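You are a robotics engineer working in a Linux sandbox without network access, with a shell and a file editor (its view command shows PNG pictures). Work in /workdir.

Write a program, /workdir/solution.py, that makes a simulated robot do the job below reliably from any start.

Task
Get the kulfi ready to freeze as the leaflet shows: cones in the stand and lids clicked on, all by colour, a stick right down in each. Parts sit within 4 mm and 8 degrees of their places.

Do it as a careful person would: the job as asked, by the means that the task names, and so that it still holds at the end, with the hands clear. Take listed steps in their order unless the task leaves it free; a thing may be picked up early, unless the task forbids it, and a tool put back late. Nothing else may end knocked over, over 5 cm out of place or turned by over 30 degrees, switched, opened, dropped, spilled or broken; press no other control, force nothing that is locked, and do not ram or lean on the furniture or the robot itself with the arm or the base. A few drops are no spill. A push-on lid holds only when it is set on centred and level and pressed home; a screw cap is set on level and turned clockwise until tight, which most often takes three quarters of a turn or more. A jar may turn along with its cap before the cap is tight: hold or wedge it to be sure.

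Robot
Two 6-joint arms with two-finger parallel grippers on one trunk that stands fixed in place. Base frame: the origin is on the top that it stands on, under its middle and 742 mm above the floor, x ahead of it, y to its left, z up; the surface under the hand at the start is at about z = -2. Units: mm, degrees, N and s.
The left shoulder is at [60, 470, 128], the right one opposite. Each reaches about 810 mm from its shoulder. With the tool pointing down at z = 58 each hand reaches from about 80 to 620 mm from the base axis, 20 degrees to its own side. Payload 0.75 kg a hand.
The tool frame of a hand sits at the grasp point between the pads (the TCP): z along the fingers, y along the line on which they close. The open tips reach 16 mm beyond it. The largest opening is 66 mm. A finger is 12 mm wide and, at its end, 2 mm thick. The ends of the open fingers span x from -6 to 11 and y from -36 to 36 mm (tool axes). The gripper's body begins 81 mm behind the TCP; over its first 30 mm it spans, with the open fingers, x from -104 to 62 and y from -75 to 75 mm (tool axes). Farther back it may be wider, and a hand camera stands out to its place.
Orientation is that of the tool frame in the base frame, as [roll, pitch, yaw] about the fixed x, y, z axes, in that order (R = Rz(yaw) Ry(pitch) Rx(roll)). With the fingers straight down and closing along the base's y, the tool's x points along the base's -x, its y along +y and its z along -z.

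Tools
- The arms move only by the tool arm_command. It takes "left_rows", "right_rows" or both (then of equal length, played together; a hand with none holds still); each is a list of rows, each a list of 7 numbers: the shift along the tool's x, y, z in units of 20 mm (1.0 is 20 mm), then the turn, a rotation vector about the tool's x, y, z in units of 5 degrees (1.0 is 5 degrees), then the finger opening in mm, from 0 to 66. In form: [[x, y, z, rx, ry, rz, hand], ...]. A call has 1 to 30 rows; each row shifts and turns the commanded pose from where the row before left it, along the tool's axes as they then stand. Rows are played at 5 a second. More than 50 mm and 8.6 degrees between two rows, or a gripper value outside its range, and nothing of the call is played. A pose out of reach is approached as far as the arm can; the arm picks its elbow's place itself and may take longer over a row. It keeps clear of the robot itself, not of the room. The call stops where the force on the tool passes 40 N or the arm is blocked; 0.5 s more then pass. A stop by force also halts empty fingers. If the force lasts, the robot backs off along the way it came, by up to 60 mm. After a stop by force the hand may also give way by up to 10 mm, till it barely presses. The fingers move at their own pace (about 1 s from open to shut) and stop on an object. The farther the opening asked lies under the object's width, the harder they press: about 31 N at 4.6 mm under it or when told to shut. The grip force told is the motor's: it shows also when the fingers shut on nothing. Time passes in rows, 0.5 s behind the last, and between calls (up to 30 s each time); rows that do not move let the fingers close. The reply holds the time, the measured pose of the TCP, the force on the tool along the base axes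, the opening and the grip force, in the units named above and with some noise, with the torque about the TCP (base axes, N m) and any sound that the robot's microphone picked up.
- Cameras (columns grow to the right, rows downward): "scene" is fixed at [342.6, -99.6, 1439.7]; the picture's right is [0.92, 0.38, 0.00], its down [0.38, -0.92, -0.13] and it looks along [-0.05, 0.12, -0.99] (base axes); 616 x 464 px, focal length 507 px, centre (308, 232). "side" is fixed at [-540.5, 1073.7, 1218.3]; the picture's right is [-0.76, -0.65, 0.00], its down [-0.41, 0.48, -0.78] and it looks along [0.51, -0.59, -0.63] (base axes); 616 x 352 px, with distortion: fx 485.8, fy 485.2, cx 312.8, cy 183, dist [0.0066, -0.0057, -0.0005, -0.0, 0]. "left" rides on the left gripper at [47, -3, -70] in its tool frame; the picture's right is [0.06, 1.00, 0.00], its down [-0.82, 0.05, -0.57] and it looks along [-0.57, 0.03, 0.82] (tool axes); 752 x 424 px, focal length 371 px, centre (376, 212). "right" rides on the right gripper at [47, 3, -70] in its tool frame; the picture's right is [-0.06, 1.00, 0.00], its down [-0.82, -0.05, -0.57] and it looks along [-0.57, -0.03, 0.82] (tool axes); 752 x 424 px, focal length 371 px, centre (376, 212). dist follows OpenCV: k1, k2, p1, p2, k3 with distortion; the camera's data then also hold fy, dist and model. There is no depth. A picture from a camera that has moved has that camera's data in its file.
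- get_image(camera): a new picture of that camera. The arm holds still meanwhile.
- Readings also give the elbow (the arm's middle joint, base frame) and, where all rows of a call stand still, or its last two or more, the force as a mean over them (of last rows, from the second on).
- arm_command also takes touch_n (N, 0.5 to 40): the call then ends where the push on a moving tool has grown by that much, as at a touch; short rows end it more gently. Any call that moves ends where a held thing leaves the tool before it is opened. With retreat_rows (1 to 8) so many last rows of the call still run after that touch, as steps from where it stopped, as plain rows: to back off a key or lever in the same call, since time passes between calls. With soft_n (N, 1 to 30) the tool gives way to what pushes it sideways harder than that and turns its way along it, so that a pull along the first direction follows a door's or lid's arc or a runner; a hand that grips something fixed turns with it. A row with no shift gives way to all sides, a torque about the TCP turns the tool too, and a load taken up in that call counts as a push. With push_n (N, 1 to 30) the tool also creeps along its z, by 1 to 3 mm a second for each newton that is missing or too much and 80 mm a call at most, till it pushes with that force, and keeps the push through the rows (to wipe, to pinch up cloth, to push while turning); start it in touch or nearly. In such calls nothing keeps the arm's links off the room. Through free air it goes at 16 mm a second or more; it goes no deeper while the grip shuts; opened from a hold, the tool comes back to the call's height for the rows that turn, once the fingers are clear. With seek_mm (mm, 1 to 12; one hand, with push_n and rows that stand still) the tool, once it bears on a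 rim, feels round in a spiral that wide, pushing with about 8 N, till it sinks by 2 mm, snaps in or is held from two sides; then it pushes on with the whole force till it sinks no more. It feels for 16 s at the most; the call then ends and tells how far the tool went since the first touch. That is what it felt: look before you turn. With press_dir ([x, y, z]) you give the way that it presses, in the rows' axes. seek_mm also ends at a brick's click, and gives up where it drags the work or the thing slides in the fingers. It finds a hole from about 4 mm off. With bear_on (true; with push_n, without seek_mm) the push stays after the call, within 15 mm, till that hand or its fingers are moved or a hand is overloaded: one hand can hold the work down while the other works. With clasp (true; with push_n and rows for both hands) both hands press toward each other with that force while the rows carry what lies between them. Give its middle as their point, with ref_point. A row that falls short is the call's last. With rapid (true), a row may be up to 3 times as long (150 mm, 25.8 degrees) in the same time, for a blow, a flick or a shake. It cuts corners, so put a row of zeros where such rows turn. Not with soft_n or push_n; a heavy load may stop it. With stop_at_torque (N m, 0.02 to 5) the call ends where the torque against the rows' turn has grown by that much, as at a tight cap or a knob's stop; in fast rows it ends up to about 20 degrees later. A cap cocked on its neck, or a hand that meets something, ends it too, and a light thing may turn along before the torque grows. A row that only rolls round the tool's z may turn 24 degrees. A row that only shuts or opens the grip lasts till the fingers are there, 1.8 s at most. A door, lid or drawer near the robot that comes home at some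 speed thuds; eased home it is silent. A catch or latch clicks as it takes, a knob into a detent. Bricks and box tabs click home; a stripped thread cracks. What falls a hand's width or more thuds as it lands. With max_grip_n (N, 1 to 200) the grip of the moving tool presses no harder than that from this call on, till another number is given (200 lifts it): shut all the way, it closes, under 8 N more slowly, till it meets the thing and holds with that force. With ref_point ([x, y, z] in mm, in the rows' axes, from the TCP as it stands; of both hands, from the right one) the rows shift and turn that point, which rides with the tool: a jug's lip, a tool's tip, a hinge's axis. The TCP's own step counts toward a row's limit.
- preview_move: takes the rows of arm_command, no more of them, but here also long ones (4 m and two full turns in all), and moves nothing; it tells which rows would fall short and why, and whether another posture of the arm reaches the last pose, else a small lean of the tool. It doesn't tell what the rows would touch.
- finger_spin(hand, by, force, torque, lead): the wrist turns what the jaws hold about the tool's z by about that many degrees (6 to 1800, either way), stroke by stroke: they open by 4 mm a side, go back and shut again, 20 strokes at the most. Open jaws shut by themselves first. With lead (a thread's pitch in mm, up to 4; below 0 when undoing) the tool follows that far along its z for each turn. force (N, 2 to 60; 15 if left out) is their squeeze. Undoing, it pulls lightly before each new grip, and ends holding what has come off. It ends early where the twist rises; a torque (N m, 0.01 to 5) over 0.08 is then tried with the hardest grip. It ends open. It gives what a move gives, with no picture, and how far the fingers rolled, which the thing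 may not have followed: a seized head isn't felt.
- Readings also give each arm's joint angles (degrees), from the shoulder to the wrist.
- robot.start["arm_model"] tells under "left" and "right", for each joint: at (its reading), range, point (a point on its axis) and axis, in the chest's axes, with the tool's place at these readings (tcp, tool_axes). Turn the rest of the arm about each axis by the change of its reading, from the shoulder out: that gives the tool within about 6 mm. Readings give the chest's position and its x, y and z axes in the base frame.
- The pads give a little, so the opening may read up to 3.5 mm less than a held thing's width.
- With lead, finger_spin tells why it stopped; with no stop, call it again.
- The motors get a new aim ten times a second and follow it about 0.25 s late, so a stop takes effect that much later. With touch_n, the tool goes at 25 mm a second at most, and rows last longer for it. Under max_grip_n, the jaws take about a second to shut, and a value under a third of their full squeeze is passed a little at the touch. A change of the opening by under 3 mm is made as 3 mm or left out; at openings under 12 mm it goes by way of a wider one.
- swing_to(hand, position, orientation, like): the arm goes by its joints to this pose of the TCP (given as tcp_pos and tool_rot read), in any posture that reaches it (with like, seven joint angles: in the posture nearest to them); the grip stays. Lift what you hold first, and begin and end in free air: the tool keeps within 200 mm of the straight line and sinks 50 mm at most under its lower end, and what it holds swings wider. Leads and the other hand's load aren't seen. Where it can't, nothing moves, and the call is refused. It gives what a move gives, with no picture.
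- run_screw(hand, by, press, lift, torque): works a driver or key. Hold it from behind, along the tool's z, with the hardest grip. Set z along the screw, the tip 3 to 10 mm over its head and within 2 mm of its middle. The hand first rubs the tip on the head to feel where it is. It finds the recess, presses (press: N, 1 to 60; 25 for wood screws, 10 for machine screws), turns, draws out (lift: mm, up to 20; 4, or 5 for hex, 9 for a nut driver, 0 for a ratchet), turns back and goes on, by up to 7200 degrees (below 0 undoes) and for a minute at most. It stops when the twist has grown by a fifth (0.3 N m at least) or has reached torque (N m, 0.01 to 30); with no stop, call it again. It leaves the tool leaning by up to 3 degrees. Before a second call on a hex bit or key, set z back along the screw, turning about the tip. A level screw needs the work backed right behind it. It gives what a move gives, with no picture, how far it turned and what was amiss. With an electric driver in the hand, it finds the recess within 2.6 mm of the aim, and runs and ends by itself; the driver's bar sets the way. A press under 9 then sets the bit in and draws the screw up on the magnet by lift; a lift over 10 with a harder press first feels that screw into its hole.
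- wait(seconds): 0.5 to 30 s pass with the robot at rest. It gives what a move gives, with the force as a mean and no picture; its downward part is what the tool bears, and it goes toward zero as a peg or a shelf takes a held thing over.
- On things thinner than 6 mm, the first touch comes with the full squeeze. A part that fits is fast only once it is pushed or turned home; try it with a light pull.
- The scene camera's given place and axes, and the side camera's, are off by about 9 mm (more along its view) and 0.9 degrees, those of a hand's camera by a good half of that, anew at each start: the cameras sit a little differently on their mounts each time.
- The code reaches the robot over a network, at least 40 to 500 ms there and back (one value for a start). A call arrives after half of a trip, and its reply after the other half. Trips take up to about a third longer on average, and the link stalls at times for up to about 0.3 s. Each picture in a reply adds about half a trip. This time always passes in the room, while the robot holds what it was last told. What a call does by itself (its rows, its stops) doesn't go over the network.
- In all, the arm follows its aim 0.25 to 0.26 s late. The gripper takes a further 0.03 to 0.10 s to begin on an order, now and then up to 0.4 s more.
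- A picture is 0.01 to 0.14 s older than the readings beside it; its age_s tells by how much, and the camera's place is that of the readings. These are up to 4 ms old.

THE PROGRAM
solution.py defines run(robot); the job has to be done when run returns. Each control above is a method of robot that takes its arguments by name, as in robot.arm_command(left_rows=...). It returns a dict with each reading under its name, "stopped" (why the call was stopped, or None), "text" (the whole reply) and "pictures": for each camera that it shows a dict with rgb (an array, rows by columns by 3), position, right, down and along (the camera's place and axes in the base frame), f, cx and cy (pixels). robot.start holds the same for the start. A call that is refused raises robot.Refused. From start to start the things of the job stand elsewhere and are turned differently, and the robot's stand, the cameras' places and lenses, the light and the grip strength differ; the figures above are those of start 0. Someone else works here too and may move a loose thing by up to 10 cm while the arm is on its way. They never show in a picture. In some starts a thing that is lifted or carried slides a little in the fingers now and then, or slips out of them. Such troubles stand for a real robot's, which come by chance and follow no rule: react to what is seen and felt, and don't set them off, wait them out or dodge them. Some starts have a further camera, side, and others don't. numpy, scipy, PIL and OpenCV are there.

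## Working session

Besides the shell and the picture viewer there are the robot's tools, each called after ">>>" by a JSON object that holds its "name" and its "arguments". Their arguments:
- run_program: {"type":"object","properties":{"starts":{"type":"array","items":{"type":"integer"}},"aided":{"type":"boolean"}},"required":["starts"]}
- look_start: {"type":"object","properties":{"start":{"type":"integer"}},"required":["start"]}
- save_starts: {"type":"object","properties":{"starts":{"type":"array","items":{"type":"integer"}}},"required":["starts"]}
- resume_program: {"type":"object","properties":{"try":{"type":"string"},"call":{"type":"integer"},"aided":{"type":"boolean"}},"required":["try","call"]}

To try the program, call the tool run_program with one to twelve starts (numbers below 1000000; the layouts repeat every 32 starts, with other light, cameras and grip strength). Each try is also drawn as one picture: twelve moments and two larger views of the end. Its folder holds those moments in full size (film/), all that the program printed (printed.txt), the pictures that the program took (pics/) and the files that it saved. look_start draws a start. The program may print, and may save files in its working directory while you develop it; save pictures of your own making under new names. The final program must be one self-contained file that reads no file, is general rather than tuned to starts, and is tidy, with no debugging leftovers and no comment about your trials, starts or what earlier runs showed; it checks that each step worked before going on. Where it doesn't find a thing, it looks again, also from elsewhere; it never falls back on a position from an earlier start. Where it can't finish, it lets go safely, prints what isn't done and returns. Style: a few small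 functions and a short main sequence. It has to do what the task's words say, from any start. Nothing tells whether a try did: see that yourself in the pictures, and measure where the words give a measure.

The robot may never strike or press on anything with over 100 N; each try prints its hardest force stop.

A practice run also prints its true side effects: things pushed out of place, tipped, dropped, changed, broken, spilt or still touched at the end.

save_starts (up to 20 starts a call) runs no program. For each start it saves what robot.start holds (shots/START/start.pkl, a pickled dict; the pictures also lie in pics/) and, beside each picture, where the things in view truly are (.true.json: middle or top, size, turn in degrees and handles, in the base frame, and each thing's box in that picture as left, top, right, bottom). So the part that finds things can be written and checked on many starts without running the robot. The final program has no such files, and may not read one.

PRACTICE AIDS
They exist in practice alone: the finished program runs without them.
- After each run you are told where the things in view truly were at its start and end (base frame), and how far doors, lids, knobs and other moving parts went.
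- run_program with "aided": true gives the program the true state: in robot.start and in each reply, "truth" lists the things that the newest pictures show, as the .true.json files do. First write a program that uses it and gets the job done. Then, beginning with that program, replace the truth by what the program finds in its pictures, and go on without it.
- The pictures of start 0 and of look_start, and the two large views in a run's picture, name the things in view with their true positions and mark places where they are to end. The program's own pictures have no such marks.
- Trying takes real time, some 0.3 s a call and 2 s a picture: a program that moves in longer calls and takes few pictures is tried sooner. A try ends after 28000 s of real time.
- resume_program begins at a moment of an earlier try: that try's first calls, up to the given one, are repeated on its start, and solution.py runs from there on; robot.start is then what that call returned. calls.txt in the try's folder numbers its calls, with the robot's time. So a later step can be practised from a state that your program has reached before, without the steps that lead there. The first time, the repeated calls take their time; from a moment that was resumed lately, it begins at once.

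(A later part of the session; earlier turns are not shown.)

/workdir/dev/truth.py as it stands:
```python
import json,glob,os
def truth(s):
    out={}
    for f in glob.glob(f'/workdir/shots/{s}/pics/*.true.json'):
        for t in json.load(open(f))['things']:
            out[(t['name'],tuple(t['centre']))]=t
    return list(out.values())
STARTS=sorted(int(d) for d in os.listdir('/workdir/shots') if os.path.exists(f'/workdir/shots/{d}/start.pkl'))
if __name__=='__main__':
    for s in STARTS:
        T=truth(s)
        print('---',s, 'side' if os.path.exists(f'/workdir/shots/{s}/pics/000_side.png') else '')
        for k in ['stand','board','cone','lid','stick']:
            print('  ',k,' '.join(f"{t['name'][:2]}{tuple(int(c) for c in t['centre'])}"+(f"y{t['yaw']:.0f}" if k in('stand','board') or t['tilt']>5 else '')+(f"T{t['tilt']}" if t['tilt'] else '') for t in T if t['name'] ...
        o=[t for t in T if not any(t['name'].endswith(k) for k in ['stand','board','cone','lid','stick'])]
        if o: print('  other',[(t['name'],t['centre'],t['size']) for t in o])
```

View /workdir/pics/m1.png

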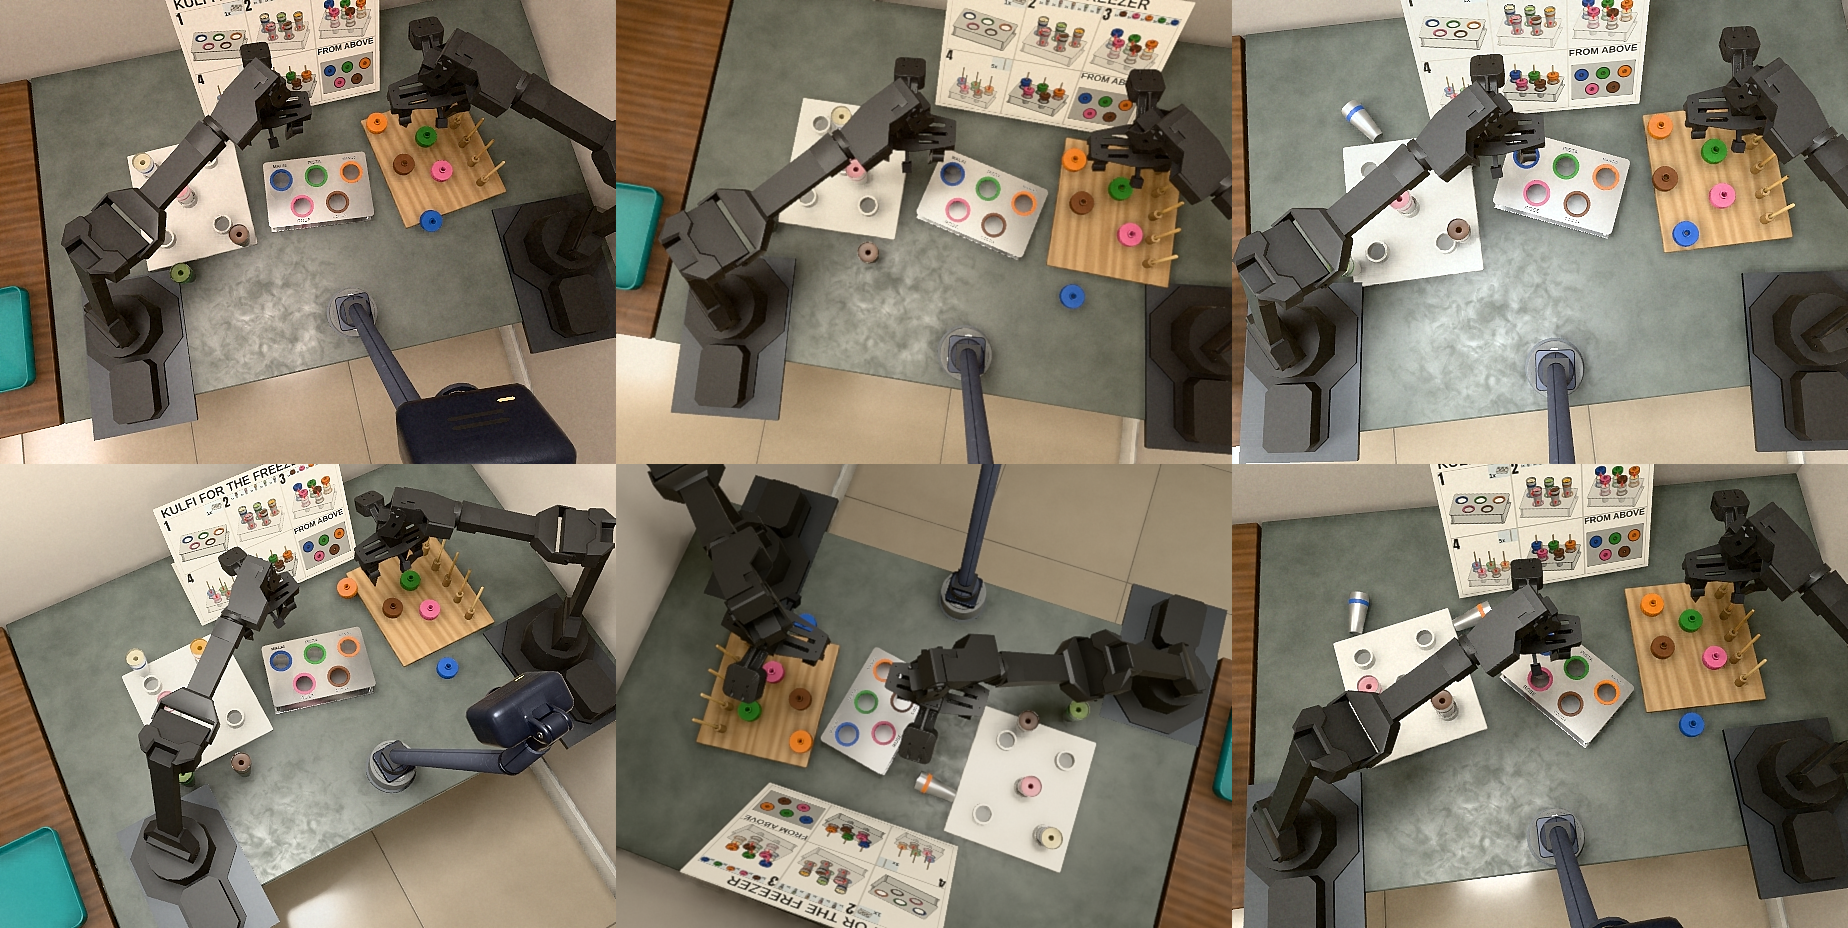

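View /workdir/pics/m2.png

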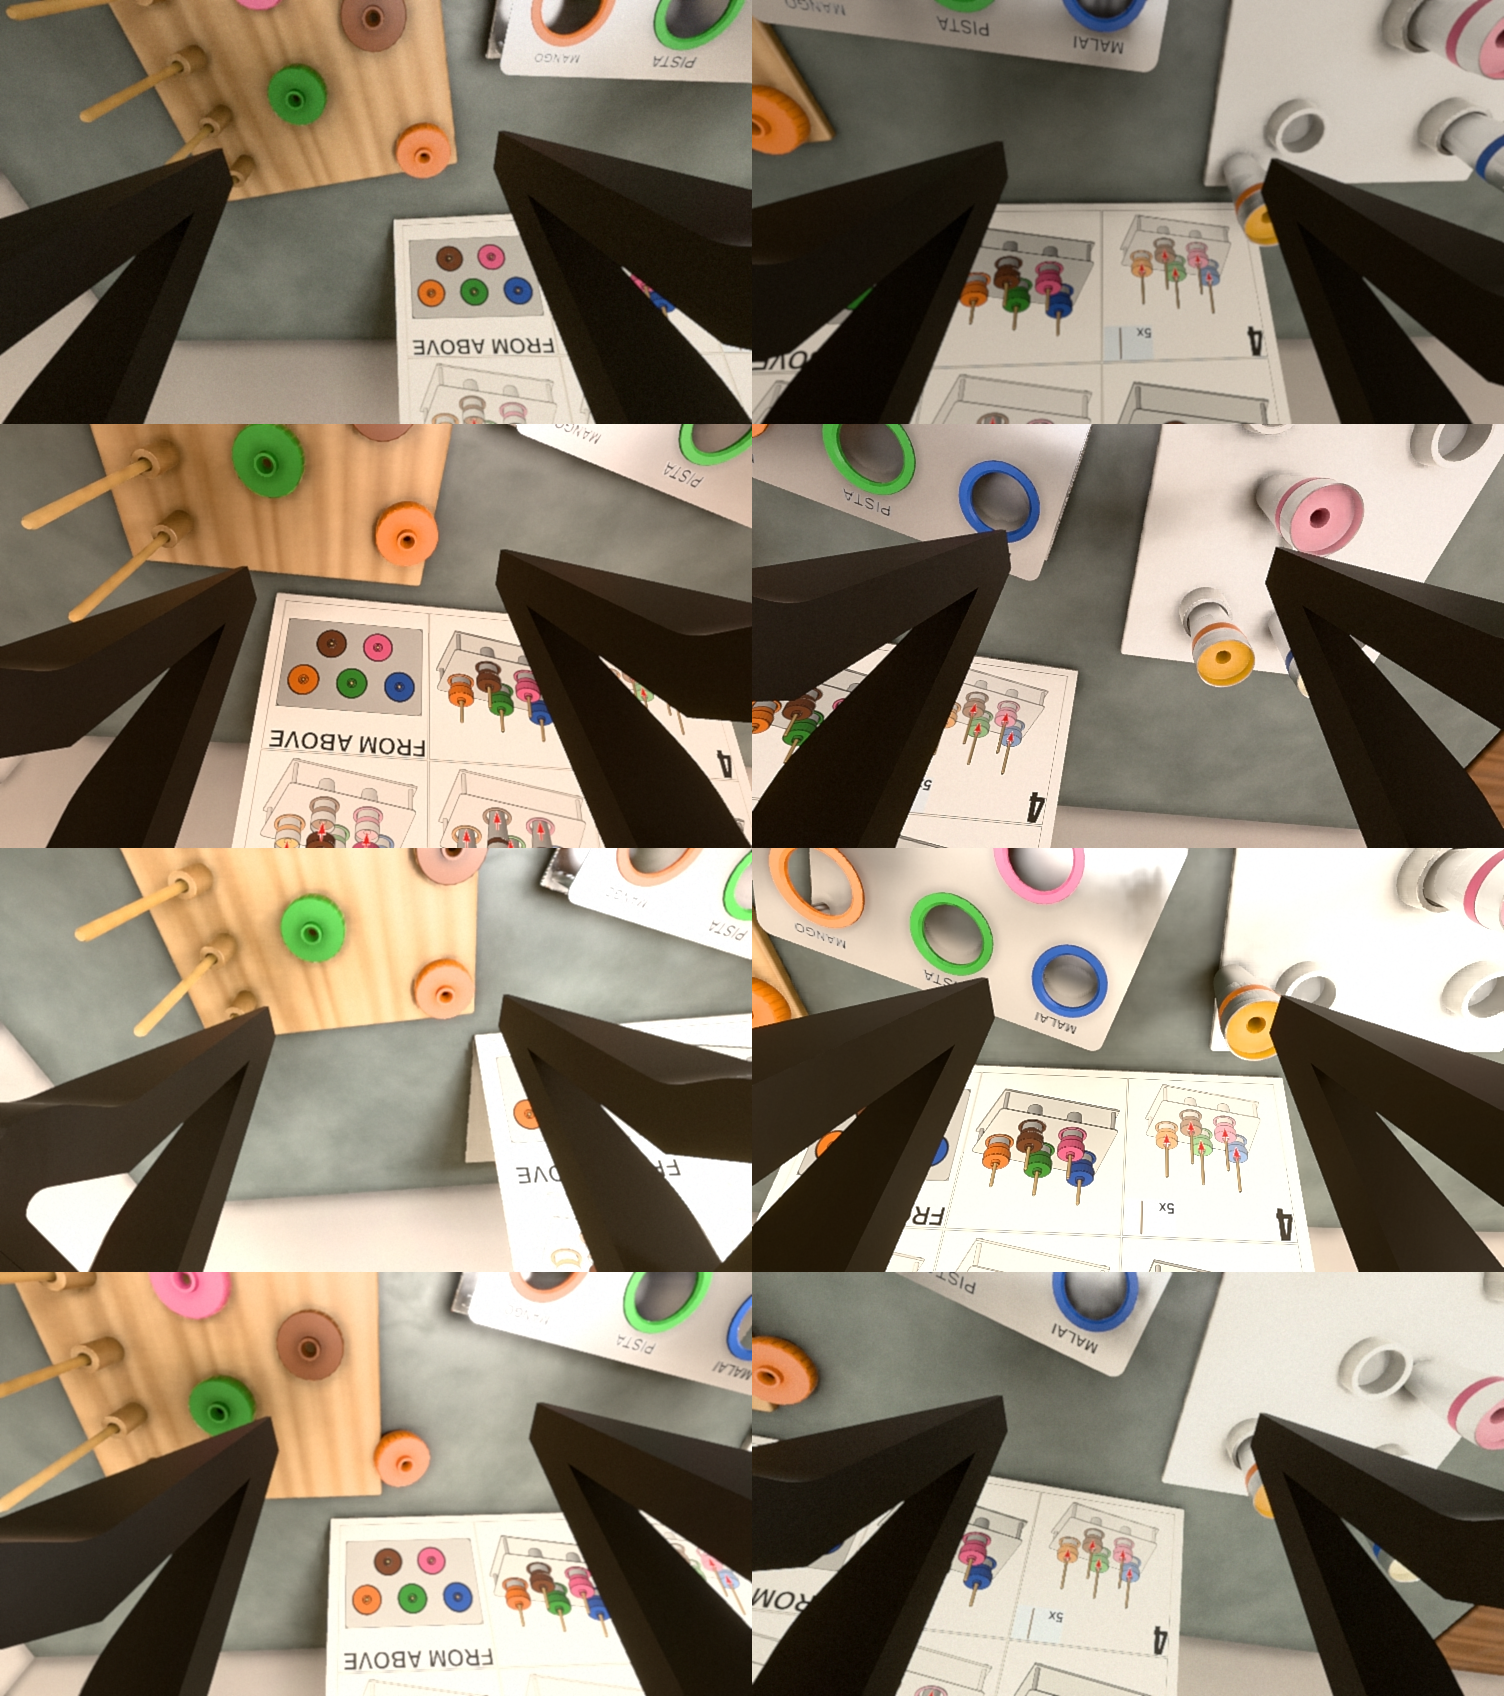

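```bash
cd /workdir; cat > dev/mounts.py <<'E'
import pickle,numpy as np
from truth import *
from scipy.spatial.transform import Rotation as Ro
np.set_printoptions(precision=2,suppress=True,linewidth=200)
for s in STARTS[:16]:
    d=pickle.load(open(f'/workdir/shots/{s}/start.pkl','rb'))
    o=[]
    for h in ['left','right']:
        p=d['pictures'][h]; R=Ro.from_euler('xyz',d[h+'_tool_rot'],degrees=True).as_matrix()
        o+= [R.T@(p['position']-d[h+'_tcp_pos']),R.T@p['along'],p['f'],p['rgb'].shape[:2],p.get('dist')]
    p=d['pictures']['scene']
    print(s,*o,p['position'],p['f'],p.get('dist'),d['chest position'],d['arm_model']['left']['point'][1])
E
python3 dev/mounts.py
cat > solution.py <<'E'
import numpy as np, pickle, time
from scipy.spatial.transform import Rotation as Ro
def run(robot):
    print([a for a in dir(robot) if not a.startswith('_')])
    t=time.time()
    r=robot.arm_command(left_rows=[[0,0,-1,0,0,0,66]]*3)
    print(r['text'], list(r['pictures']), r.keys(), time.time()-t)
    for i in range(3):
        r=robot.arm_command(left_rows=[[0,0,0,0,0,0,66]]*2)
        print(r['clock'],r['left_tcp_pos'],r['left_tool_rot'],r['left_force'])
    for d in ([1,0,0],[-1,0,0],[0,1,0],[0,-1,0],[0,0,1],[0,0,-1]):
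      for s in (1,.05,.05,.05,.05,.1):
        r=robot.arm_command(left_rows=[[s*d[0],s*d[1],s*d[2],0,0,0,66]])
        print(d,s,r['clock'],r['left_tcp_pos'],r['left_tool_rot'],r['left_force'],r['left_joint angles'])
    r=robot.preview_move(left_rows=[[-30,0,0,0,0,0,66]])
    print(r)
    t=time.time()
    r=robot.swing_to(hand='left',position=[250,300,300],orientation=[180,0,180])
    print(r['text'], time.time()-t)
    r=robot.swing_to(hand='right',position=[450,-100,250],orientation=[180,-20,180])
    print(r['text'])
    t=time.time()
    r=robot.get_image(camera='right')
    print(r['text'], r.keys(), time.time()-t)
    r=robot.get_image(camera='scene')
E
```

```text
0 [ 47.19  -2.77 -70.11] [-0.57  0.03  0.82] 370.8 (424, 752) None [ 47.58   3.57 -69.8 ] [-0.57 -0.03  0.82] 370.8 (424, 752) None [ 342.6  -99.6 1439.7] 507.4 None [-0.1, 0.0, 128.1] [60.0, 470.0, 0.0]
1 [ 47.51  -3.15 -70.22] [-0.57  0.03  0.82] 370.8 (424, 752) None [ 47.47   3.79 -69.69] [-0.57 -0.03  0.82] 370.8 (424, 752) None [ -20.2   92.1 1036.1] 459.6 None [0.1, 0.0, 127.9] [60.0, 470.0, 0.0]
2 [ 47.79  -2.79 -69.9 ] [-0.57  0.03  0.82] 370.8 (424, 752) None [ 47.49   3.72 -69.4 ] [-0.57 -0.03  0.82] 370.8 (424, 752) None [  68.4   75.9 1094.3] 520.2 None [-0.1, 0.0, 128.0] [60.0, 470.0, 0.0]
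3 [ 47.43  -2.7  -70.35] [-0.57  0.03  0.82] 370.8 (424, 752) None [ 47.62   3.7  -69.53] [-0.57 -0.04  0.82] 370.8 (424, 752) None [  65.1   16.8 1097.8] 578.0 None [-0.0, -0.0, 128.1] [60.0, 470.0, 0.0]
4 [ 47.37  -2.77 -69.79] [-0.57  0.04  0.82] 370.8 (424, 752) None [ 47.54   3.77 -69.77] [-0.57 -0.03  0.82] 370.8 (424, 752) None [-202.8  322.7 1337.5] 637.4 None [-0.0, 0.0, 128.0] [60.0, 470.0, 0.0]
5 [ 47.36  -2.7  -70.1 ] [-0.57  0.03  0.82] 370.8 (424, 752) None [ 47.77   3.41 -69.58] [-0.57 -0.03  0.82] 370.8 (424, 752) None [ 447.2   65.6 1054.8] 493.7 None [0.1, -0.1, 127.8] [60.0, 470.0, 0.0]
7 [ 47.49  -2.52 -70.41] [-0.57  0.03  0.82] 370.8 (424, 752) None [ 47.48   3.82 -69.39] [-0.57 -0.03  0.82] 370.8 (424, 752) None [ -31.2   54.2 1060. ] 545.4 None [-0.0, 0.0, 127.9] [60.0, 470.0, 0.0]
8 [ 47.42  -3.04 -70.33] [-0.57  0.03  0.82] 370.8 (424, 752) None [ 47.76   3.79 -69.59] [-0.57 -0.03  0.82] 370.8 (424, 752) None [ 563.8 -242.6 1393.7] 523.7 None [-0.0, -0.0, 127.9] [60.0, 470.0, 0.0]
9 [ 47.69  -2.86 -70.3 ] [-0.57  0.03  0.82] 370.8 (424, 752) None [ 47.91   3.67 -69.73] [-0.57 -0.03  0.82] 370.8 (424, 752) None [ -42.  -311.  1393.6] 637.4 None [0.0, -0.1, 127.9] [60.0, 470.0, 0.0]
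10 [ 47.28  -2.75 -70.1 ] [-0.57  0.04  0.82] 370.8 (424, 752) None [ 47.8    3.59 -69.91] [-0.57 -0.03  0.82] 370.8 (424, 752) None [ -37.5  -19.6 1027.6] 515.2 None [0.1, 0.1, 128.1] [60.0, 470.0, 0.0]
11 [ 47.31  -2.74 -70.13] [-0.57  0.03  0.82] 370.8 (424, 752) None [ 47.71   3.71 -69.81] [-0.57 -0.03  0.82] 370.8 (424, 752) None [ 306.9  -84.3 1407.8] 545.7 None [0.0, -0.1, 128.0] [60.0, 470.0, 0.0]
12 [ 47.44  -3.04 -70.15] [-0.57  0.04  0.82] 370.8 (424, 752) None [ 47.56   3.9  -69.78] [-0.57 -0.03  0.82] 370.8 (424, 752) None [-114.9  121.  1025.8] 501.2 None [-0.0, -0.1, 128.0] [60.0, 470.0, 0.0]
13 [ 47.39  -3.02 -69.92] [-0.57  0.03  0.82] 370.8 (424, 752) None [ 47.6    3.92 -69.91] [-0.57 -0.04  0.82] 370.8 (424, 752) None [-115.    61.  1444.4] 637.4 None [-0.1, 0.1, 128.1] [60.0, 470.0, 0.0]
14 [ 47.11  -2.92 -70.14] [-0.57  0.04  0.82] 370.8 (424, 752) None [ 47.75   3.62 -69.64] [-0.58 -0.03  0.82] 370.8 (424, 752) None [  21.4  134.3 1031.2] 441.0 None [0.0, -0.2, 128.0] [60.0, 470.0, 0.0]
15 [ 47.51  -2.93 -70.03] [-0.58  0.03  0.82] 370.8 (424, 752) None [ 47.61   3.61 -69.91] [-0.58 -0.03  0.82] 370.8 (424, 752) None [  -2.7  -29.9 1063.3] 523.8 None [0.0, -0.1, 127.9] [60.0, 470.0, 0.0]
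16 [ 47.28  -2.7  -70.12] [-0.58  0.03  0.82] 370.8 (424, 752) None [ 47.61   3.61 -69.71] [-0.58 -0.03  0.82] 370.8 (424, 752) None [-233.6   50.2 1347.4] 637.4 None [-0.0, 0.0, 128.2] [60.0, 470.0, 0.0]
```

>>> {"name": "run_program", "arguments": {"starts": [0], "aided": true}}

```text
start 0: the program crashed; ended at 40 s after 43 calls; force stops 0; side effects: none; picture: runs/004_start0/film.png
truly, at the start (base frame, mm): kulfi stand middle [319.0, -7.0, 25.0], turned -84.0 degrees; blue kulfi cone middle [463.0, 427.0, 50.0], turned 85.0 degrees; kulfi stick middle [224.0, -359.0, 75.0], turned -98.0 degrees; green kulfi cone middle [269.0, 401.0, 50.0], turned -96.0 degrees; kulfi stick middle [273.0, -366.0, 75.0], turned -98.0 degrees; orange kulfi cone middle [458.0, 214.0, 50.0], turned -154.0 degrees; kulfi stick middle [323.0, -373.0, 75.0], turned -98.0 degrees; pink kulfi cone middle [317.0, 357.0, 50.0], turned -177.0 degrees; kulfi stick middle [372.0, -380.0, 75.0], turned -98.0 degrees; brown kulfi cone middle [213.0, 168.0, 15.0], turned 6.0 degrees; blue kulfi lid middle [225.0, -242.0, 19.0], turned 168.0 degrees; green kulfi lid middle [378.0, -305.0, 19.0], turned -98.0 degrees; orange kulfi lid middle [491.0, -279.0, 16.0], turned 83.0 degrees; pink kulfi lid middle [289.0, -292.0, 19.0], turned -98.0 degrees; brown kulfi lid middle [344.0, -224.0, 19.0], turned -98.0 degrees; lid board middle [333.0, -299.0, 19.0], turned -98.0 degrees
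truly, at the end (base frame, mm): kulfi stand middle [319.0, -7.0, 25.0], turned -84.0 degrees; blue kulfi cone middle [463.0, 427.0, 50.0], turned 85.0 degrees; kulfi stick middle [224.0, -359.0, 75.0], turned -98.0 degrees; green kulfi cone middle [269.0, 401.0, 50.0], turned -96.0 degrees; kulfi stick middle [273.0, -366.0, 75.0], turned -98.0 degrees; orange kulfi cone middle [458.0, 214.0, 50.0], turned -154.0 degrees; kulfi stick middle [323.0, -373.0, 75.0], turned -98.0 degrees; pink kulfi cone middle [317.0, 357.0, 50.0], turned -177.0 degrees; kulfi stick middle [372.0, -380.0, 75.0], turned -98.0 degrees; brown kulfi cone middle [213.0, 168.0, 15.0], turned 6.0 degrees; blue kulfi lid middle [225.0, -242.0, 19.0], turned 168.0 degrees; green kulfi lid middle [378.0, -305.0, 19.0], turned -98.0 degrees; orange kulfi lid middle [491.0, -279.0, 16.0], turned 83.0 degrees; pink kulfi lid middle [289.0, -292.0, 19.0], turned -98.0 degrees; brown kulfi lid middle [344.0, -224.0, 19.0], turned -98.0 degrees; lid board middle [333.0, -299.0, 19.0], turned -98.0 degrees
.0, 'tilt': 0, 'foot_top_z': [8.0, 93.0]}, {'name': 'kulfi stick', 'centre': [372.0, -380.0, 75.0], 'size': [6.0, 6.0, 135.0], 'yaw': -98.0, 'tilt': 0, 'foot_top_z': [8.0, 143.0]}, {'name': 'brown kulfi cone', 'centre': [213.0, 168.0, 15.0], 'size': [41.0, 39.0, 85.0], 'yaw': 6.0, 'tilt': 84, 'foot_top_z': [-15.0, 44.0]}, {'name': 'blue kulfi lid', 'centre': [225.0, -242.0, 19.0], 'size': [49.0, 49.0, 22.0], 'yaw': 168.0, 'tilt': 0, 'foot_top_z': [8.0, 30.0]}, {'name': 'green kulfi lid', 'centre': [378.0, -305.0, 19.0], 'size': [49.0, 49.0, 22.0], 'yaw': -98.0, 'tilt': 0, 'foot_top_z': [8.0, 30.0]}, {'name': 'orange kulfi lid', 'centre': [491.0, -279.0, 16.0], 'size': [49.0, 49.0, 22.0], 'yaw': 83.0,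 'tilt': 17, 'foot_top_z': [-2.0, 34.0]}, {'name': 'pink kulfi lid', 'centre': [289.0, -292.0, 19.0], 'size': [49.0, 49.0, 22.0], 'yaw': -98.0, 'tilt': 0, 'foot_top_z': [8.0, 30.0]}, {'name': 'brown kulfi lid', 'centre': [344.0, -224.0, 19.0], 'size': [49.0, 49.0, 22.0], 'yaw': -98.0, 'tilt': 0, 'foot_top_z': [8.0, 30.0]}, {'name': 'lid board', 'centre': [333.0, -299.0, 19.0], 'size': [250.0, 280.0, 42.0], 'yaw': -98.0, 'tilt': 0, 'foot_top_z': [-2.0, 40.0]}], 'pictures': {}}
clock: 39.7
left_tcp_pos: [252.2, 297.4, 294.0]
left_tool_rot: [179.1, -1.0, 179.9]
left_force: [5.7, -6.6, 4.9]
left_wrist_torque: [0.2, 0.11, 0.03]
left_grip_width: 66.0
left_grasp_force: 0.0
left_joint angles: [41.9, -16.9, 0.0, 95.2, 0.1, 103.2, 41.7]
left_elbow: [37.0, 490.0, 431.9]
right_tcp_pos: [313.1, -165.8, 225.6]
right_tool_rot: [-179.5, -0.4, -179.9]
right_force: [-0.7, 0.7, 0.6]
right_wrist_torque: [-0.01, 0.06, -0.02]
right_grip_width: 66.0
right_grasp_force: 0.0
right_joint angles: [50.2, 7.5, 0.0, 81.0, 0.1, 92.1, 50.1]
right_elbow: [123.0, -394.9, 418.2]
chest position: [-0.1, 0.0, 128.1]
chest axes: [[1.0, 0.0, 0.0], [0.0, 1.0, 0.0], [0.0, 0.0, 1.0]] 2.397780179977417
Traceback (most recent call last):
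  File "solution.py", line 20, in run
    r=robot.swing_to(hand='right',position=[450,-100,250],orientation=[180,-20,180])
Refused: it found no way there; nothing moved
```

```bash
cd /workdir; ls runs/004_start0 runs/004_start0/*/ | head -60; cut -c1-700 runs/004_start0/printed.txt | head -70; head -5 runs/004_start0/calls.txt
```

```text
runs/004_start0:
calls.txt
film
film.png
pics
printed.txt
solution.py

runs/004_start0/film/:
00_0s.png
01_6s.png
02_6s.png
03_11s.png
04_17s.png
05_22s.png
06_22s.png
07_27s.png
08_33s.png
09_40s.png
10_40s.png
11_40s.png

runs/004_start0/pics/:
000_left.json
000_left.png
000_right.json
000_right.png
000_scene.json
000_scene.png
000_side.json
000_side.png
['Refused', 'start']
clock: 1.5
left_tcp_pos: [346.7, 80.3, 288.3]
left_tool_rot: [179.6, -0.2, -179.6]
left_force: [0.7, -2.3, 1.8]
left_wrist_torque: [0.17, 0.08, 0.01]
left_grip_width: 66.0
left_grasp_force: 0.1
left_joint angles: [53.7, 38.1, 0.0, 19.4, -0.1, 122.9, 54.0]
left_elbow: [197.1, 282.9, 327.1]
right_tcp_pos: [313.1, -165.8, 225.6]
right_tool_rot: [-179.5, -0.4, -179.9]
right_force: [0.3, 0.4, 0.1]
right_wrist_torque: [0.03, 0.03, 0.01]
right_grip_width: 66.0
right_grasp_force: 0.2
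right_joint angles: [50.2, 7.5, 0.0, 81.0, 0.1, 92.1, 50.1]
right_elbow: [123.0, -394.9, 418.2]
left joints allow a turn about the tool's z of: [220.0, -120.0]
chest position: [-0.1, 0.0, 128.1]
chest axes: [[1.0, 0.0, 0.0], [0.0, 1.0, 0.0], [0.0, 0.0, 1.0]] [] dict_keys(['stopped', 'text', 'clock', 'left_tcp_pos', 'left_tool_rot', 'left_force', 'left_wrist_torque', 'left_grip_width', 'left_grasp_force', 'left_joint angles', 'left_elbow', 'right_tcp_pos', 'right_tool_rot', 'right_force', 'right_wrist_torque', 'right_grip_width', 'right_grasp_force', 'right_joint angles', 'right_elbow', "left joints allow a turn about the tool's z of", 'chest position', 'chest axes', 'truth', 'pictures']) 1.2729160785675049
2.5 [347.2, 79.9, 286.0] [179.4, -0.4, -179.5] [-5.2, 8.0, -6.5]
3.6 [347.2, 79.9, 286.0] [179.4, -0.3, -179.5] [-5.2, 8.3, -5.7]
4.7 [347.2, 79.9, 286.0] [179.4, -0.3, -179.5] [-4.8, 7.5, -6.3]
[1, 0, 0] 1 5.6 [328.7, 75.6, 272.7] [178.1, -1.2, -179.9] [11.3, -15.8, 8.9] [55.7, 32.6, 0.0, 33.0, 0.0, 116.6, 55.7]
[1, 0, 0] 0.05 6.5 [328.0, 76.4, 272.4] [178.1, -1.3, -179.9] [11.0, -16.1, 10.2] [55.8, 32.2, 0.0, 33.9, 0.0, 116.3, 55.8]
[1, 0, 0] 0.05 7.4 [326.8, 75.8, 272.6] [178.1, -1.3, -179.9] [10.6, -15.1, 8.1] [55.9, 32.1, 0.0, 33.9, 0.0, 116.3, 55.9]
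[1, 0, 0] 0.05 8.3 [326.4, 76.5, 272.8] [178.1, -1.3, -179.9] [11.5, -15.7, 9.0] [55.9, 31.8, 0.0, 34.4, 0.0, 116.1, 55.9]
[1, 0, 0] 0.05 9.2 [325.3, 75.9, 272.2] [178.1, -1.2, 180.0] [12.0, -16.1, 9.1] [56.1, 31.6, 0.0, 34.9, 0.0, 115.8, 56.0]
[1, 0, 0] 0.1 10.1 [324.0, 76.4, 272.7] [178.1, -1.2, 180.0] [11.1, -15.8, 9.4] [56.2, 31.3, 0.0, 35.4, 0.0, 115.6, 56.2]
[-1, 0, 0] 1 11.0 [338.0, 78.3, 290.2] [179.8, 0.0, -179.9] [-8.1, 11.3, -6.9] [54.6, 35.4, 0.0, 24.2, -0.1, 120.6, 54.7]
[-1, 0, 0] 0.05 11.9 [339.3, 78.6, 290.6] [179.8, 0.0, -179.9] [-9.4, 10.9, -8.0] [54.5, 35.9, 0.0, 23.2, -0.1, 121.1, 54.5]
[-1, 0, 0] 0.05 12.8 [340.0, 78.8, 291.1] [179.8, 0.0, -179.9] [-8.1, 11.1, -8.8] [54.4, 36.1, 0.0, 22.8, -0.1, 121.3, 54.4]
[-1, 0, 0] 0.05 13.7 [341.1, 78.4, 290.0] [179.8, 0.0, -179.9] [-8.3, 10.3, -8.0] [54.3, 36.6, 0.0, 22.0, -0.1, 121.6, 54.4]
[-1, 0, 0] 0.05 14.6 [342.2, 79.0, 290.0] [179.8, 0.0, -179.9] [-8.5, 11.3, -7.9] [54.2, 36.8, 0.0, 21.6, -0.1, 121.8, 54.3]
[-1, 0, 0] 0.1 15.4 [343.3, 79.6, 290.6] [179.8, 0.0, -179.9] [-7.4, 9.6, -6.7] [54.1, 37.1, 0.0, 20.9, -0.1, 122.2, 54.1]
[0, 1, 0] 1 16.5 [346.8, 95.6, 272.3] [178.2, -1.3, -179.9] [9.8, -13.9, 7.4] [52.6, 30.2, 0.0, 37.4, 0.0, 114.7, 52.6]
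[0, 1, 0] 0.05 17.4 [347.5, 96.1, 272.2] [178.2, -1.3, -179.9] [7.3, -8.6, 3.5] [52.4, 30.2, 0.0, 37.3, 0.0, 114.8, 52.5]
[0, 1, 0] 0.05 18.3 [347.9, 97.3, 273.3] [178.2, -1.3, -179.9] [10.4, -15.6, 8.9] [52.3, 29.9, 0.0, 37.6, 0.0, 114.7, 52.3]
[0, 1, 0] 0.05 19.2 [347.8, 97.5, 273.5] [178.2, -1.3, -179.9] [11.4, -15.3, 8.6] [52.3, 29.9, 0.0, 37.7, 0.0, 114.7, 52.3]
[0, 1, 0] 0.05 20.1 [347.6, 98.9, 273.4] [178.2, -1.4, -179.9] [11.8, -14.7, 9.2] [52.2, 29.5, 0.0, 38.4, 0.0, 114.5, 52.3]
[0, 1, 0] 0.1 21.1 [346.9, 100.1, 273.2] [178.2, -1.4, -179.9] [11.3, -15.1, 9.1] [52.2, 28.9, 0.0, 39.3, 0.0, 114.0, 52.2]
[0, -1, 0] 1 21.9 [347.2, 88.2, 290.5] [179.9, 0.0, -179.9] [-8.5, 12.3, -9.0] [53.1, 33.7, 0.0, 27.3, 0.0, 119.2, 53.1]
[0, -1, 0] 0.05 22.9 [347.6, 86.0, 290.1] [179.9, 0.0, -179.9] [-8.0, 12.0, -8.3] [53.2, 34.8, 0.0, 25.4, 0.0, 120.0, 53.2]
[0, -1, 0] 0.05 23.7 [347.6, 84.9, 290.4] [179.8, 0.0, -179.9] [-8.1, 10.9, -7.5] [53.3, 35.8, 0.0, 23.4, 0.0, 121.0, 53.3]
[0, -1, 0] 0.05 24.6 [348.2, 83.6, 289.7] [179.8, 0.0, -179.9] [-7.8, 10.1, -8.6] [53.3, 36.4, 0.0, 22.4, 0.0, 121.4, 53.3]
[0, -1, 0] 0.05 25.5 [347.2, 82.8, 290.5] [179.8, 0.0, -179.9] [-6.8, 10.4, -7.7] [53.5, 36.8, 0.0, 21.5, -0.1, 121.9, 53.5]
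[0, -1, 0] 0.1 26.4 [347.3, 80.3, 290.3] [179.8, 0.0, -179.9] [-5.9, 8.5, -4.2] [53.6, 39.0, 0.0, 17.4, -0.1, 123.8, 53.6]
[0, 0, 1] 1 27.3 [347.9, 75.7, 253.0] [178.0, -1.4, 179.7] [11.6, -15.9, 7.9] [53.9, 34.0, 0.0, 34.6, 0.0, 113.8, 53.5]
[0, 0, 1] 0.05 28.2 [347.9, 75.7, 251.8] [178.1, -1.4, 179.7] [12.0, -17.0, 8.7] [53.9, 33.8, 0.0, 35.3, 0.0, 113.3, 53.5]
[0, 0, 1] 0.05 29.1 [347.9, 75.7, 250.0] [178.0, -1.4, 179.7] [11.2, -17.3, 8.5] [53.9, 33.5, 0.0, 36.2, 0.0, 112.8, 53.5]
[0, 0, 1] 0.05 29.9 [347.7, 76.2, 249.3] [178.1, -1.4, 179.7] [12.5, -16.9, 7.3] [53.9, 33.3, 0.0, 36.7, 0.0, 112.4, 53.5]
[0, 0, 1] 0.05 30.8 [347.9, 76.0, 249.3] [178.1, -1.3, 179.8] [10.0, -13.1, 6.0] [53.9, 33.3, 0.0, 36.7, 0.0, 112.4, 53.6]
[0, 0, 1] 0.1 31.7 [347.7, 76.1, 246.3] [178.1, -1.4, 179.9] [11.1, -15.7, 8.6] [53.9, 32.8, 0.0, 38.1, 0.0, 111.5, 53.7]
[0, 0, -1] 1 32.6 [345.4, 81.4, 282.3] [179.8, 0.0, -179.9] [-9.3, 12.2, -8.4] [53.7, 33.8, 0.0, 28.9, 0.0, 117.5, 53.8]
[0, 0, -1] 0.05 33.5 [345.8, 81.5, 284.3] [179.8, 0.0, -179.8] [-9.0, 12.9, -8.7] [53.7, 34.4, 0.0, 27.2, 0.0, 118.5, 53.9]
[0, 0, -1] 0.05 34.4 [346.2, 81.6, 285.4] [179.8, -0.1, -179.7] [-8.6, 13.5, -9.5] [53.6, 35.0, 0.0, 26.1, 0.0, 119.2, 53.9]
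[0, 0, -1] 0.05 35.4 [347.2, 81.1, 286.4] [179.8, -0.1, -179.5] [-6.4, 8.7, -5.0] [53.6, 36.1, 0.0, 23.7, 0.0, 120.4, 54.0]
[0, 0, -1] 0.05 36.2 [347.1, 81.0, 287.6] [179.8, -0.1, -179.5] [-7.6, 11.7, -7.8] [53.6, 36.6, 0.0, 22.5, 0.0, 121.1, 54.0]
[0, 0, -1] 0.1 37.1 [347.0, 80.6, 287.1] [179.5, -0.3, -179.6] [2.7, -3.2, 4.5] [53.6, 37.8, 0.0, 20.4, 0.0, 122.4, 53.9]
{'stopped': None, 'text': 'left hand would fall short: row 1 (row 1: joint 5 at its end (1 is at the shoulder); short by 594.0 mm and 0.0 degrees; no clear posture reaches the last pose from here)', 'left hand would fall short': 'row 1 (row 1: joint 5 at its end (1 is at the shoulder); short by 594.0 mm and 0.0 degrees; no clear posture reaches the last pose from here)', 'truth': [{'name': 'kulfi stand', 'centre': [319.0, -7.0, 25.0], 'size': [230.0, 150.0, 54.0], 'yaw': -84.0, 'tilt': 0, 'foot_top_z': [-2.0, 52.0]}, {'name': 'blue kulfi cone', 'centre': [463.0, 427.0, 50.0], 'size': [41.0, 39.0, 85.0], 'yaw': 85.0, 'tilt': 0, 'foot_top_z': [8.0, 93.0]}, {'name': 'kulfi stick', 'centre': [22
clock: 39.7
left_tcp_pos: [252.2, 297.4, 294.0]
left_tool_rot: [179.1, -1.0, 179.9]
left_force: [5.7, -6.6, 4.9]
left_wrist_torque: [0.2, 0.11, 0.03]
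left_grip_width: 66.0
left_grasp_force: 0.0
left_joint angles: [41.9, -16.9, 0.0, 95.2, 0.1, 103.2, 41.7]
left_elbow: [37.0, 490.0, 431.9]
1 1.5 s arm_command
2 2.5 s arm_command
3 3.6 s arm_command
4 4.7 s arm_command
5 5.6 s arm_command
```

```bash
cd /workdir; cat > dev/kin.py <<'E'
import numpy as np, pickle, time
from scipy.spatial.transform import Rotation as Ro
np.set_printoptions(precision=2,suppress=True,linewidth=200)
SHOULDER={'left':np.array([60.,470,128]),'right':np.array([60.,-470,128])}
SIGN={'left':np.array([-1,1,1,-1,1,-1.]),'right':np.ones(6)}
LO=np.array([-175,-104,2,-175,-105,-175.]);HI=np.array([175,70,178,175,126,175.])
UP=np.array([59.55,0,300.]);FORE=300.;HAND=199.75
def Rz(a):
    c,s=np.cos(np.radians(a)),np.sin(np.radians(a));return np.array([[c,-s,0],[s,c,0],[0,0,1.]])
def Ry(a):
    c,s=np.cos(np.radians(a)),np.sin(np.radians(a));return np.array([[c,0,s],[0,1.,0],[-s,0,c]])
def pose(R,p):
    T=np.eye(4);T[:3,:3]=R;T[:3,3]=p;return T
def chain(h,q):
    R1=Rz(q[0]);R2=R1@Ry(q[1]);R3=R2@Ry(q[2]);R4=R3@Rz(q[3]);R5=R4@Ry(q[4]);R6=R5@Rz(q[5])
    s=SHOULDER[h];e=s+R2@UP;w=e+R3[:,2]*FORE
    return pose(R6,w+R6[:,2]*HAND),np.array([s,s,e,w,w,w]),np.array([R1[:,2],R1[:,1],R1[:,1],R3[:,2],R4[:,1],R5[:,2]])
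def fk(h,q): return chain(h,q)[0]
def ik(h,T,near=None):
    w=T[:3,3]-T[:3,2]*HAND-SHOULDER[h]
    q1=np.degrees(np.arctan2(w[1],w[0]));d=np.linalg.norm(w);U=np.linalg.norm(UP);o=np.degrees(np.arctan2(UP[0],UP[2]))
    c=(d*d-U*U-FORE**2)/(2*U*FORE)
    if c>1: return None
    b=np.arccos(c)
    q2=np.degrees(np.arctan2(np.hypot(w[0],w[1]),w[2])-np.arctan2(FORE*np.sin(b),U+FORE*c))-o
    q3=np.degrees(b)+o
    M=(Rz(q1)@Ry(q2+q3)).T@T[:3,:3]
    return np.array([q1,q2,q3,*np.degrees([np.arctan2(M[1,2],M[0,2]),np.arccos(M[2,2]),np.arctan2(M[2,1],-M[2,0])])])
def read_pose(r,h): return pose(Ro.from_euler('xyz',r[h+'_tool_rot'],degrees=True).as_matrix(),r[h+'_tcp_pos'])
def read_q(r,h): return np.delete(r[h+'_joint angles'],2)*SIGN[h]
def read_tau(r,h):
    T,P,A=chain(h,read_q(r,h));F=np.array(r[h+'_force']);M=np.array(r[h+'_wrist_torque'])
    return (A*(np.cross((T[:3,3]-P)/1000,F)+M)).sum(1)
def tool(p,az,tilt):
    """az: heading of tool x (camera side); tilt>0: camera side up."""
    return pose(Rz(az)@Ry(-tilt)@np.diag([1.,-1,-1]),p)
def rows_of(Ts,g):
    out=[]
    for A,B in zip(Ts,Ts[1:]):
        D=np.linalg.inv(A)@B
        out.append([*(D[:3,3]/20),*(Ro.from_matrix(D[:3,:3]).as_rotvec(degrees=True)/5),g])
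    return [[float(x) for x in r] for r in out]
def joint_rows(h,qa,qb,g,mm=35,deg=7):
    Ts=[fk(h,qa+(qb-qa)*s) for s in np.linspace(0,1,21)]
    r=np.array(rows_of(Ts,g))
    n=int(np.ceil(20*max(np.linalg.norm(r[:,:3],axis=1).max()*20/mm,np.linalg.norm(r[:,3:6],axis=1).max()*5/deg,1e-6)))
    return rows_of([fk(h,qa+(qb-qa)*s) for s in np.linspace(0,1,n+1)],g)
E
cat > dev/e1.py <<'E'
def run(robot):
    rng=np.random.default_rng(0);log=[]
    r=robot.start
    for h in ('left','right'):
        qc=ik(h,read_pose(r,h));s=1 if h=='left' else -1
        print(qc,read_q(r,h))
        def go(q):
            nonlocal qc,r
            rows=joint_rows(h,qc,q,66)
            for i in range(0,len(rows),30):
                r=robot.arm_command(**{h+'_rows':rows[i:i+30]})
            qc=q.copy()
            log.append((h,qc,rows,{k:v for k,v in r.items() if k not in('truth','pictures')}))
            if r['stopped']: print(r['stopped'])
        for p,az,t in [([300,200*s,230],180,0),([330,60*s,210],180-40*s,-25),([350,300*s,230],90*s,15),([250,350*s,260],180,0)]:
            q=ik(h,tool(p,az,t));print(q)
            go(q)
            for k in range(14):
                go(q+rng.normal(size=6)*(1.2 if k<9 else .5))
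    pickle.dump(log,open('log.pkl','wb'))
E
cat dev/kin.py dev/e1.py > solution.py
```

```text
(no output)
```

>>> {"name": "run_program", "arguments": {"starts": [0,1], "aided": true}}

```text
start 0: the program ran to its end; ended at 122 s after 120 calls; force stops 0; side effects: none; picture: runs/005_start0/film.png
truly, at the start (base frame, mm): kulfi stand middle [319.0, -7.0, 25.0], turned -84.0 degrees; blue kulfi cone middle [463.0, 427.0, 50.0], turned 85.0 degrees; kulfi stick middle [224.0, -359.0, 75.0], turned -98.0 degrees; green kulfi cone middle [269.0, 401.0, 50.0], turned -96.0 degrees; kulfi stick middle [273.0, -366.0, 75.0], turned -98.0 degrees; orange kulfi cone middle [458.0, 214.0, 50.0], turned -154.0 degrees; kulfi stick middle [323.0, -373.0, 75.0], turned -98.0 degrees; pink kulfi cone middle [317.0, 357.0, 50.0], turned -177.0 degrees; kulfi stick middle [372.0, -380.0, 75.0], turned -98.0 degrees; brown kulfi cone middle [213.0, 168.0, 15.0], turned 6.0 degrees; blue kulfi lid middle [225.0, -242.0, 19.0], turned 168.0 degrees; green kulfi lid middle [378.0, -305.0, 19.0], turned -98.0 degrees; orange kulfi lid middle [491.0, -279.0, 16.0], turned 83.0 degrees; pink kulfi lid middle [289.0, -292.0, 19.0], turned -98.0 degrees; brown kulfi lid middle [344.0, -224.0, 19.0], turned -98.0 degrees; lid board middle [333.0, -299.0, 19.0], turned -98.0 degrees
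truly, at the end (base frame, mm): kulfi stand middle [319.0, -7.0, 25.0], turned -84.0 degrees; blue kulfi cone middle [463.0, 427.0, 50.0], turned 85.0 degrees; kulfi stick middle [224.0, -359.0, 75.0], turned -98.0 degrees; green kulfi cone middle [269.0, 401.0, 50.0], turned -96.0 degrees; kulfi stick middle [273.0, -366.0, 75.0], turned -98.0 degrees; orange kulfi cone middle [458.0, 214.0, 50.0], turned -154.0 degrees; kulfi stick middle [323.0, -373.0, 75.0], turned -98.0 degrees; pink kulfi cone middle [317.0, 357.0, 50.0], turned -177.0 degrees; kulfi stick middle [372.0, -380.0, 75.0], turned -98.0 degrees; brown kulfi cone middle [213.0, 168.0, 15.0], turned 6.0 degrees; kulfi stick middle [422.0, -387.0, 75.0], turned -98.0 degrees; blue kulfi lid middle [225.0, -242.0, 19.0], turned 168.0 degrees; green kulfi lid middle [378.0, -305.0, 19.0], turned -98.0 degrees; orange kulfi lid middle [491.0, -279.0, 16.0], turned 83.0 degrees; pink kulfi lid middle [289.0, -292.0, 19.0], turned -98.0 degrees; brown kulfi lid middle [344.0, -224.0, 19.0], turned -98.0 degrees
[-53.84  27.74  51.02   0.03 101.95 -53.84] [-53.8  27.7  51.   -0.  102.  -53.8]
[-48.37   0.33  89.27   0.    90.4  -48.37]
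[-60.01  10.16  84.     9.38  62.5  -22.63]
[-37.4    1.05  89.69  11.99  98.31  53.4 ]
[-32.28 -25.08 108.42   0.    96.66 -32.28]
[50.25  7.47 81.07 -0.01 92.1  50.14] [50.2  7.5 81.1  0.1 92.1 50.1]
[48.37  0.33 89.27  0.   90.4  48.37]
[60.01 10.16 84.   -9.38 62.5  22.63]
[ 37.4    1.05  89.69 -11.99  98.31 -53.4 ]
[ 32.28 -25.08 108.42   0.    96.66  32.28]

start 1: the program ran to its end; ended at 127 s after 120 calls; force stops 0; side effects: none; picture: runs/005_start1/film.png
truly, at the start (base frame, mm): kulfi stand middle [276.0, 23.0, 21.0], turned -94.0 degrees; blue kulfi cone middle [395.0, 386.0, 47.0], turned -86.0 degrees; kulfi stick middle [233.0, -350.0, 72.0], turned -80.0 degrees; green kulfi cone middle [144.0, 338.0, 37.0], turned 0.0 degrees; kulfi stick middle [283.0, -341.0, 72.0], turned -80.0 degrees; orange kulfi cone middle [444.0, 221.0, 47.0], turned 82.0 degrees; kulfi stick middle [332.0, -333.0, 72.0], turned -80.0 degrees; pink kulfi cone middle [320.0, 316.0, 47.0], turned -86.0 degrees; kulfi stick middle [381.0, -325.0, 72.0], turned -80.0 degrees; brown kulfi cone middle [200.0, 206.0, 47.0], turned -7.0 degrees; kulfi stick middle [431.0, -316.0, 72.0], turned -80.0 degrees; blue kulfi lid middle [165.0, -215.0, 14.0], turned 61.0 degrees; green kulfi lid middle [364.0, -252.0, 15.0], turned -80.0 degrees; orange kulfi lid middle [418.0, -146.0, 15.0], turned -169.0 degrees; pink kulfi lid middle [275.0, -266.0, 15.0], turned -80.0 degrees; brown kulfi lid middle [307.0, -185.0, 15.0], turned -80.0 degrees
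truly, at the end (base frame, mm): kulfi stand middle [276.0, 23.0, 21.0], turned -94.0 degrees; blue kulfi cone middle [395.0, 386.0, 47.0], turned -86.0 degrees; kulfi stick middle [233.0, -350.0, 72.0], turned -80.0 degrees; green kulfi cone middle [144.0, 338.0, 37.0], turned 0.0 degrees; kulfi stick middle [283.0, -341.0, 72.0], turned -80.0 degrees; orange kulfi cone middle [444.0, 221.0, 47.0], turned 82.0 degrees; kulfi stick middle [332.0, -333.0, 72.0], turned -80.0 degrees; pink kulfi cone middle [320.0, 316.0, 47.0], turned -86.0 degrees; kulfi stick middle [381.0, -325.0, 72.0], turned -80.0 degrees; brown kulfi cone middle [200.0, 206.0, 47.0], turned -7.0 degrees; kulfi stick middle [431.0, -316.0, 72.0], turned -80.0 degrees; blue kulfi lid middle [165.0, -215.0, 14.0], turned 61.0 degrees; green kulfi lid middle [364.0, -252.0, 15.0], turned -80.0 degrees; orange kulfi lid middle [418.0, -146.0, 15.0], turned -169.0 degrees; pink kulfi lid middle [275.0, -266.0, 15.0], turned -80.0 degrees; brown kulfi lid middle [307.0, -185.0, 15.0], turned -80.0 degrees
[-52.69  21.39  61.93  -0.03  97.46 -52.59] [-52.7  21.4  61.9  -0.   97.5 -52.6]
[-48.37   0.33  89.27   0.    90.4  -48.37]
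[-60.01  10.16  84.     9.38  62.5  -22.63]
[-37.4    1.05  89.69  11.99  98.31  53.4 ]
[-32.28 -25.08 108.42   0.    96.66 -32.28]
[49.96  5.83 77.58 -0.09 97.17 49.95] [49.9  5.9 77.5  0.  97.2 49.9]
[48.37  0.33 89.27  0.   90.4  48.37]
[60.01 10.16 84.   -9.38 62.5  22.63]
[ 37.4    1.05  89.69 -11.99  98.31 -53.4 ]
[ 32.28 -25.08 108.42   0.    96.66  32.28]
```

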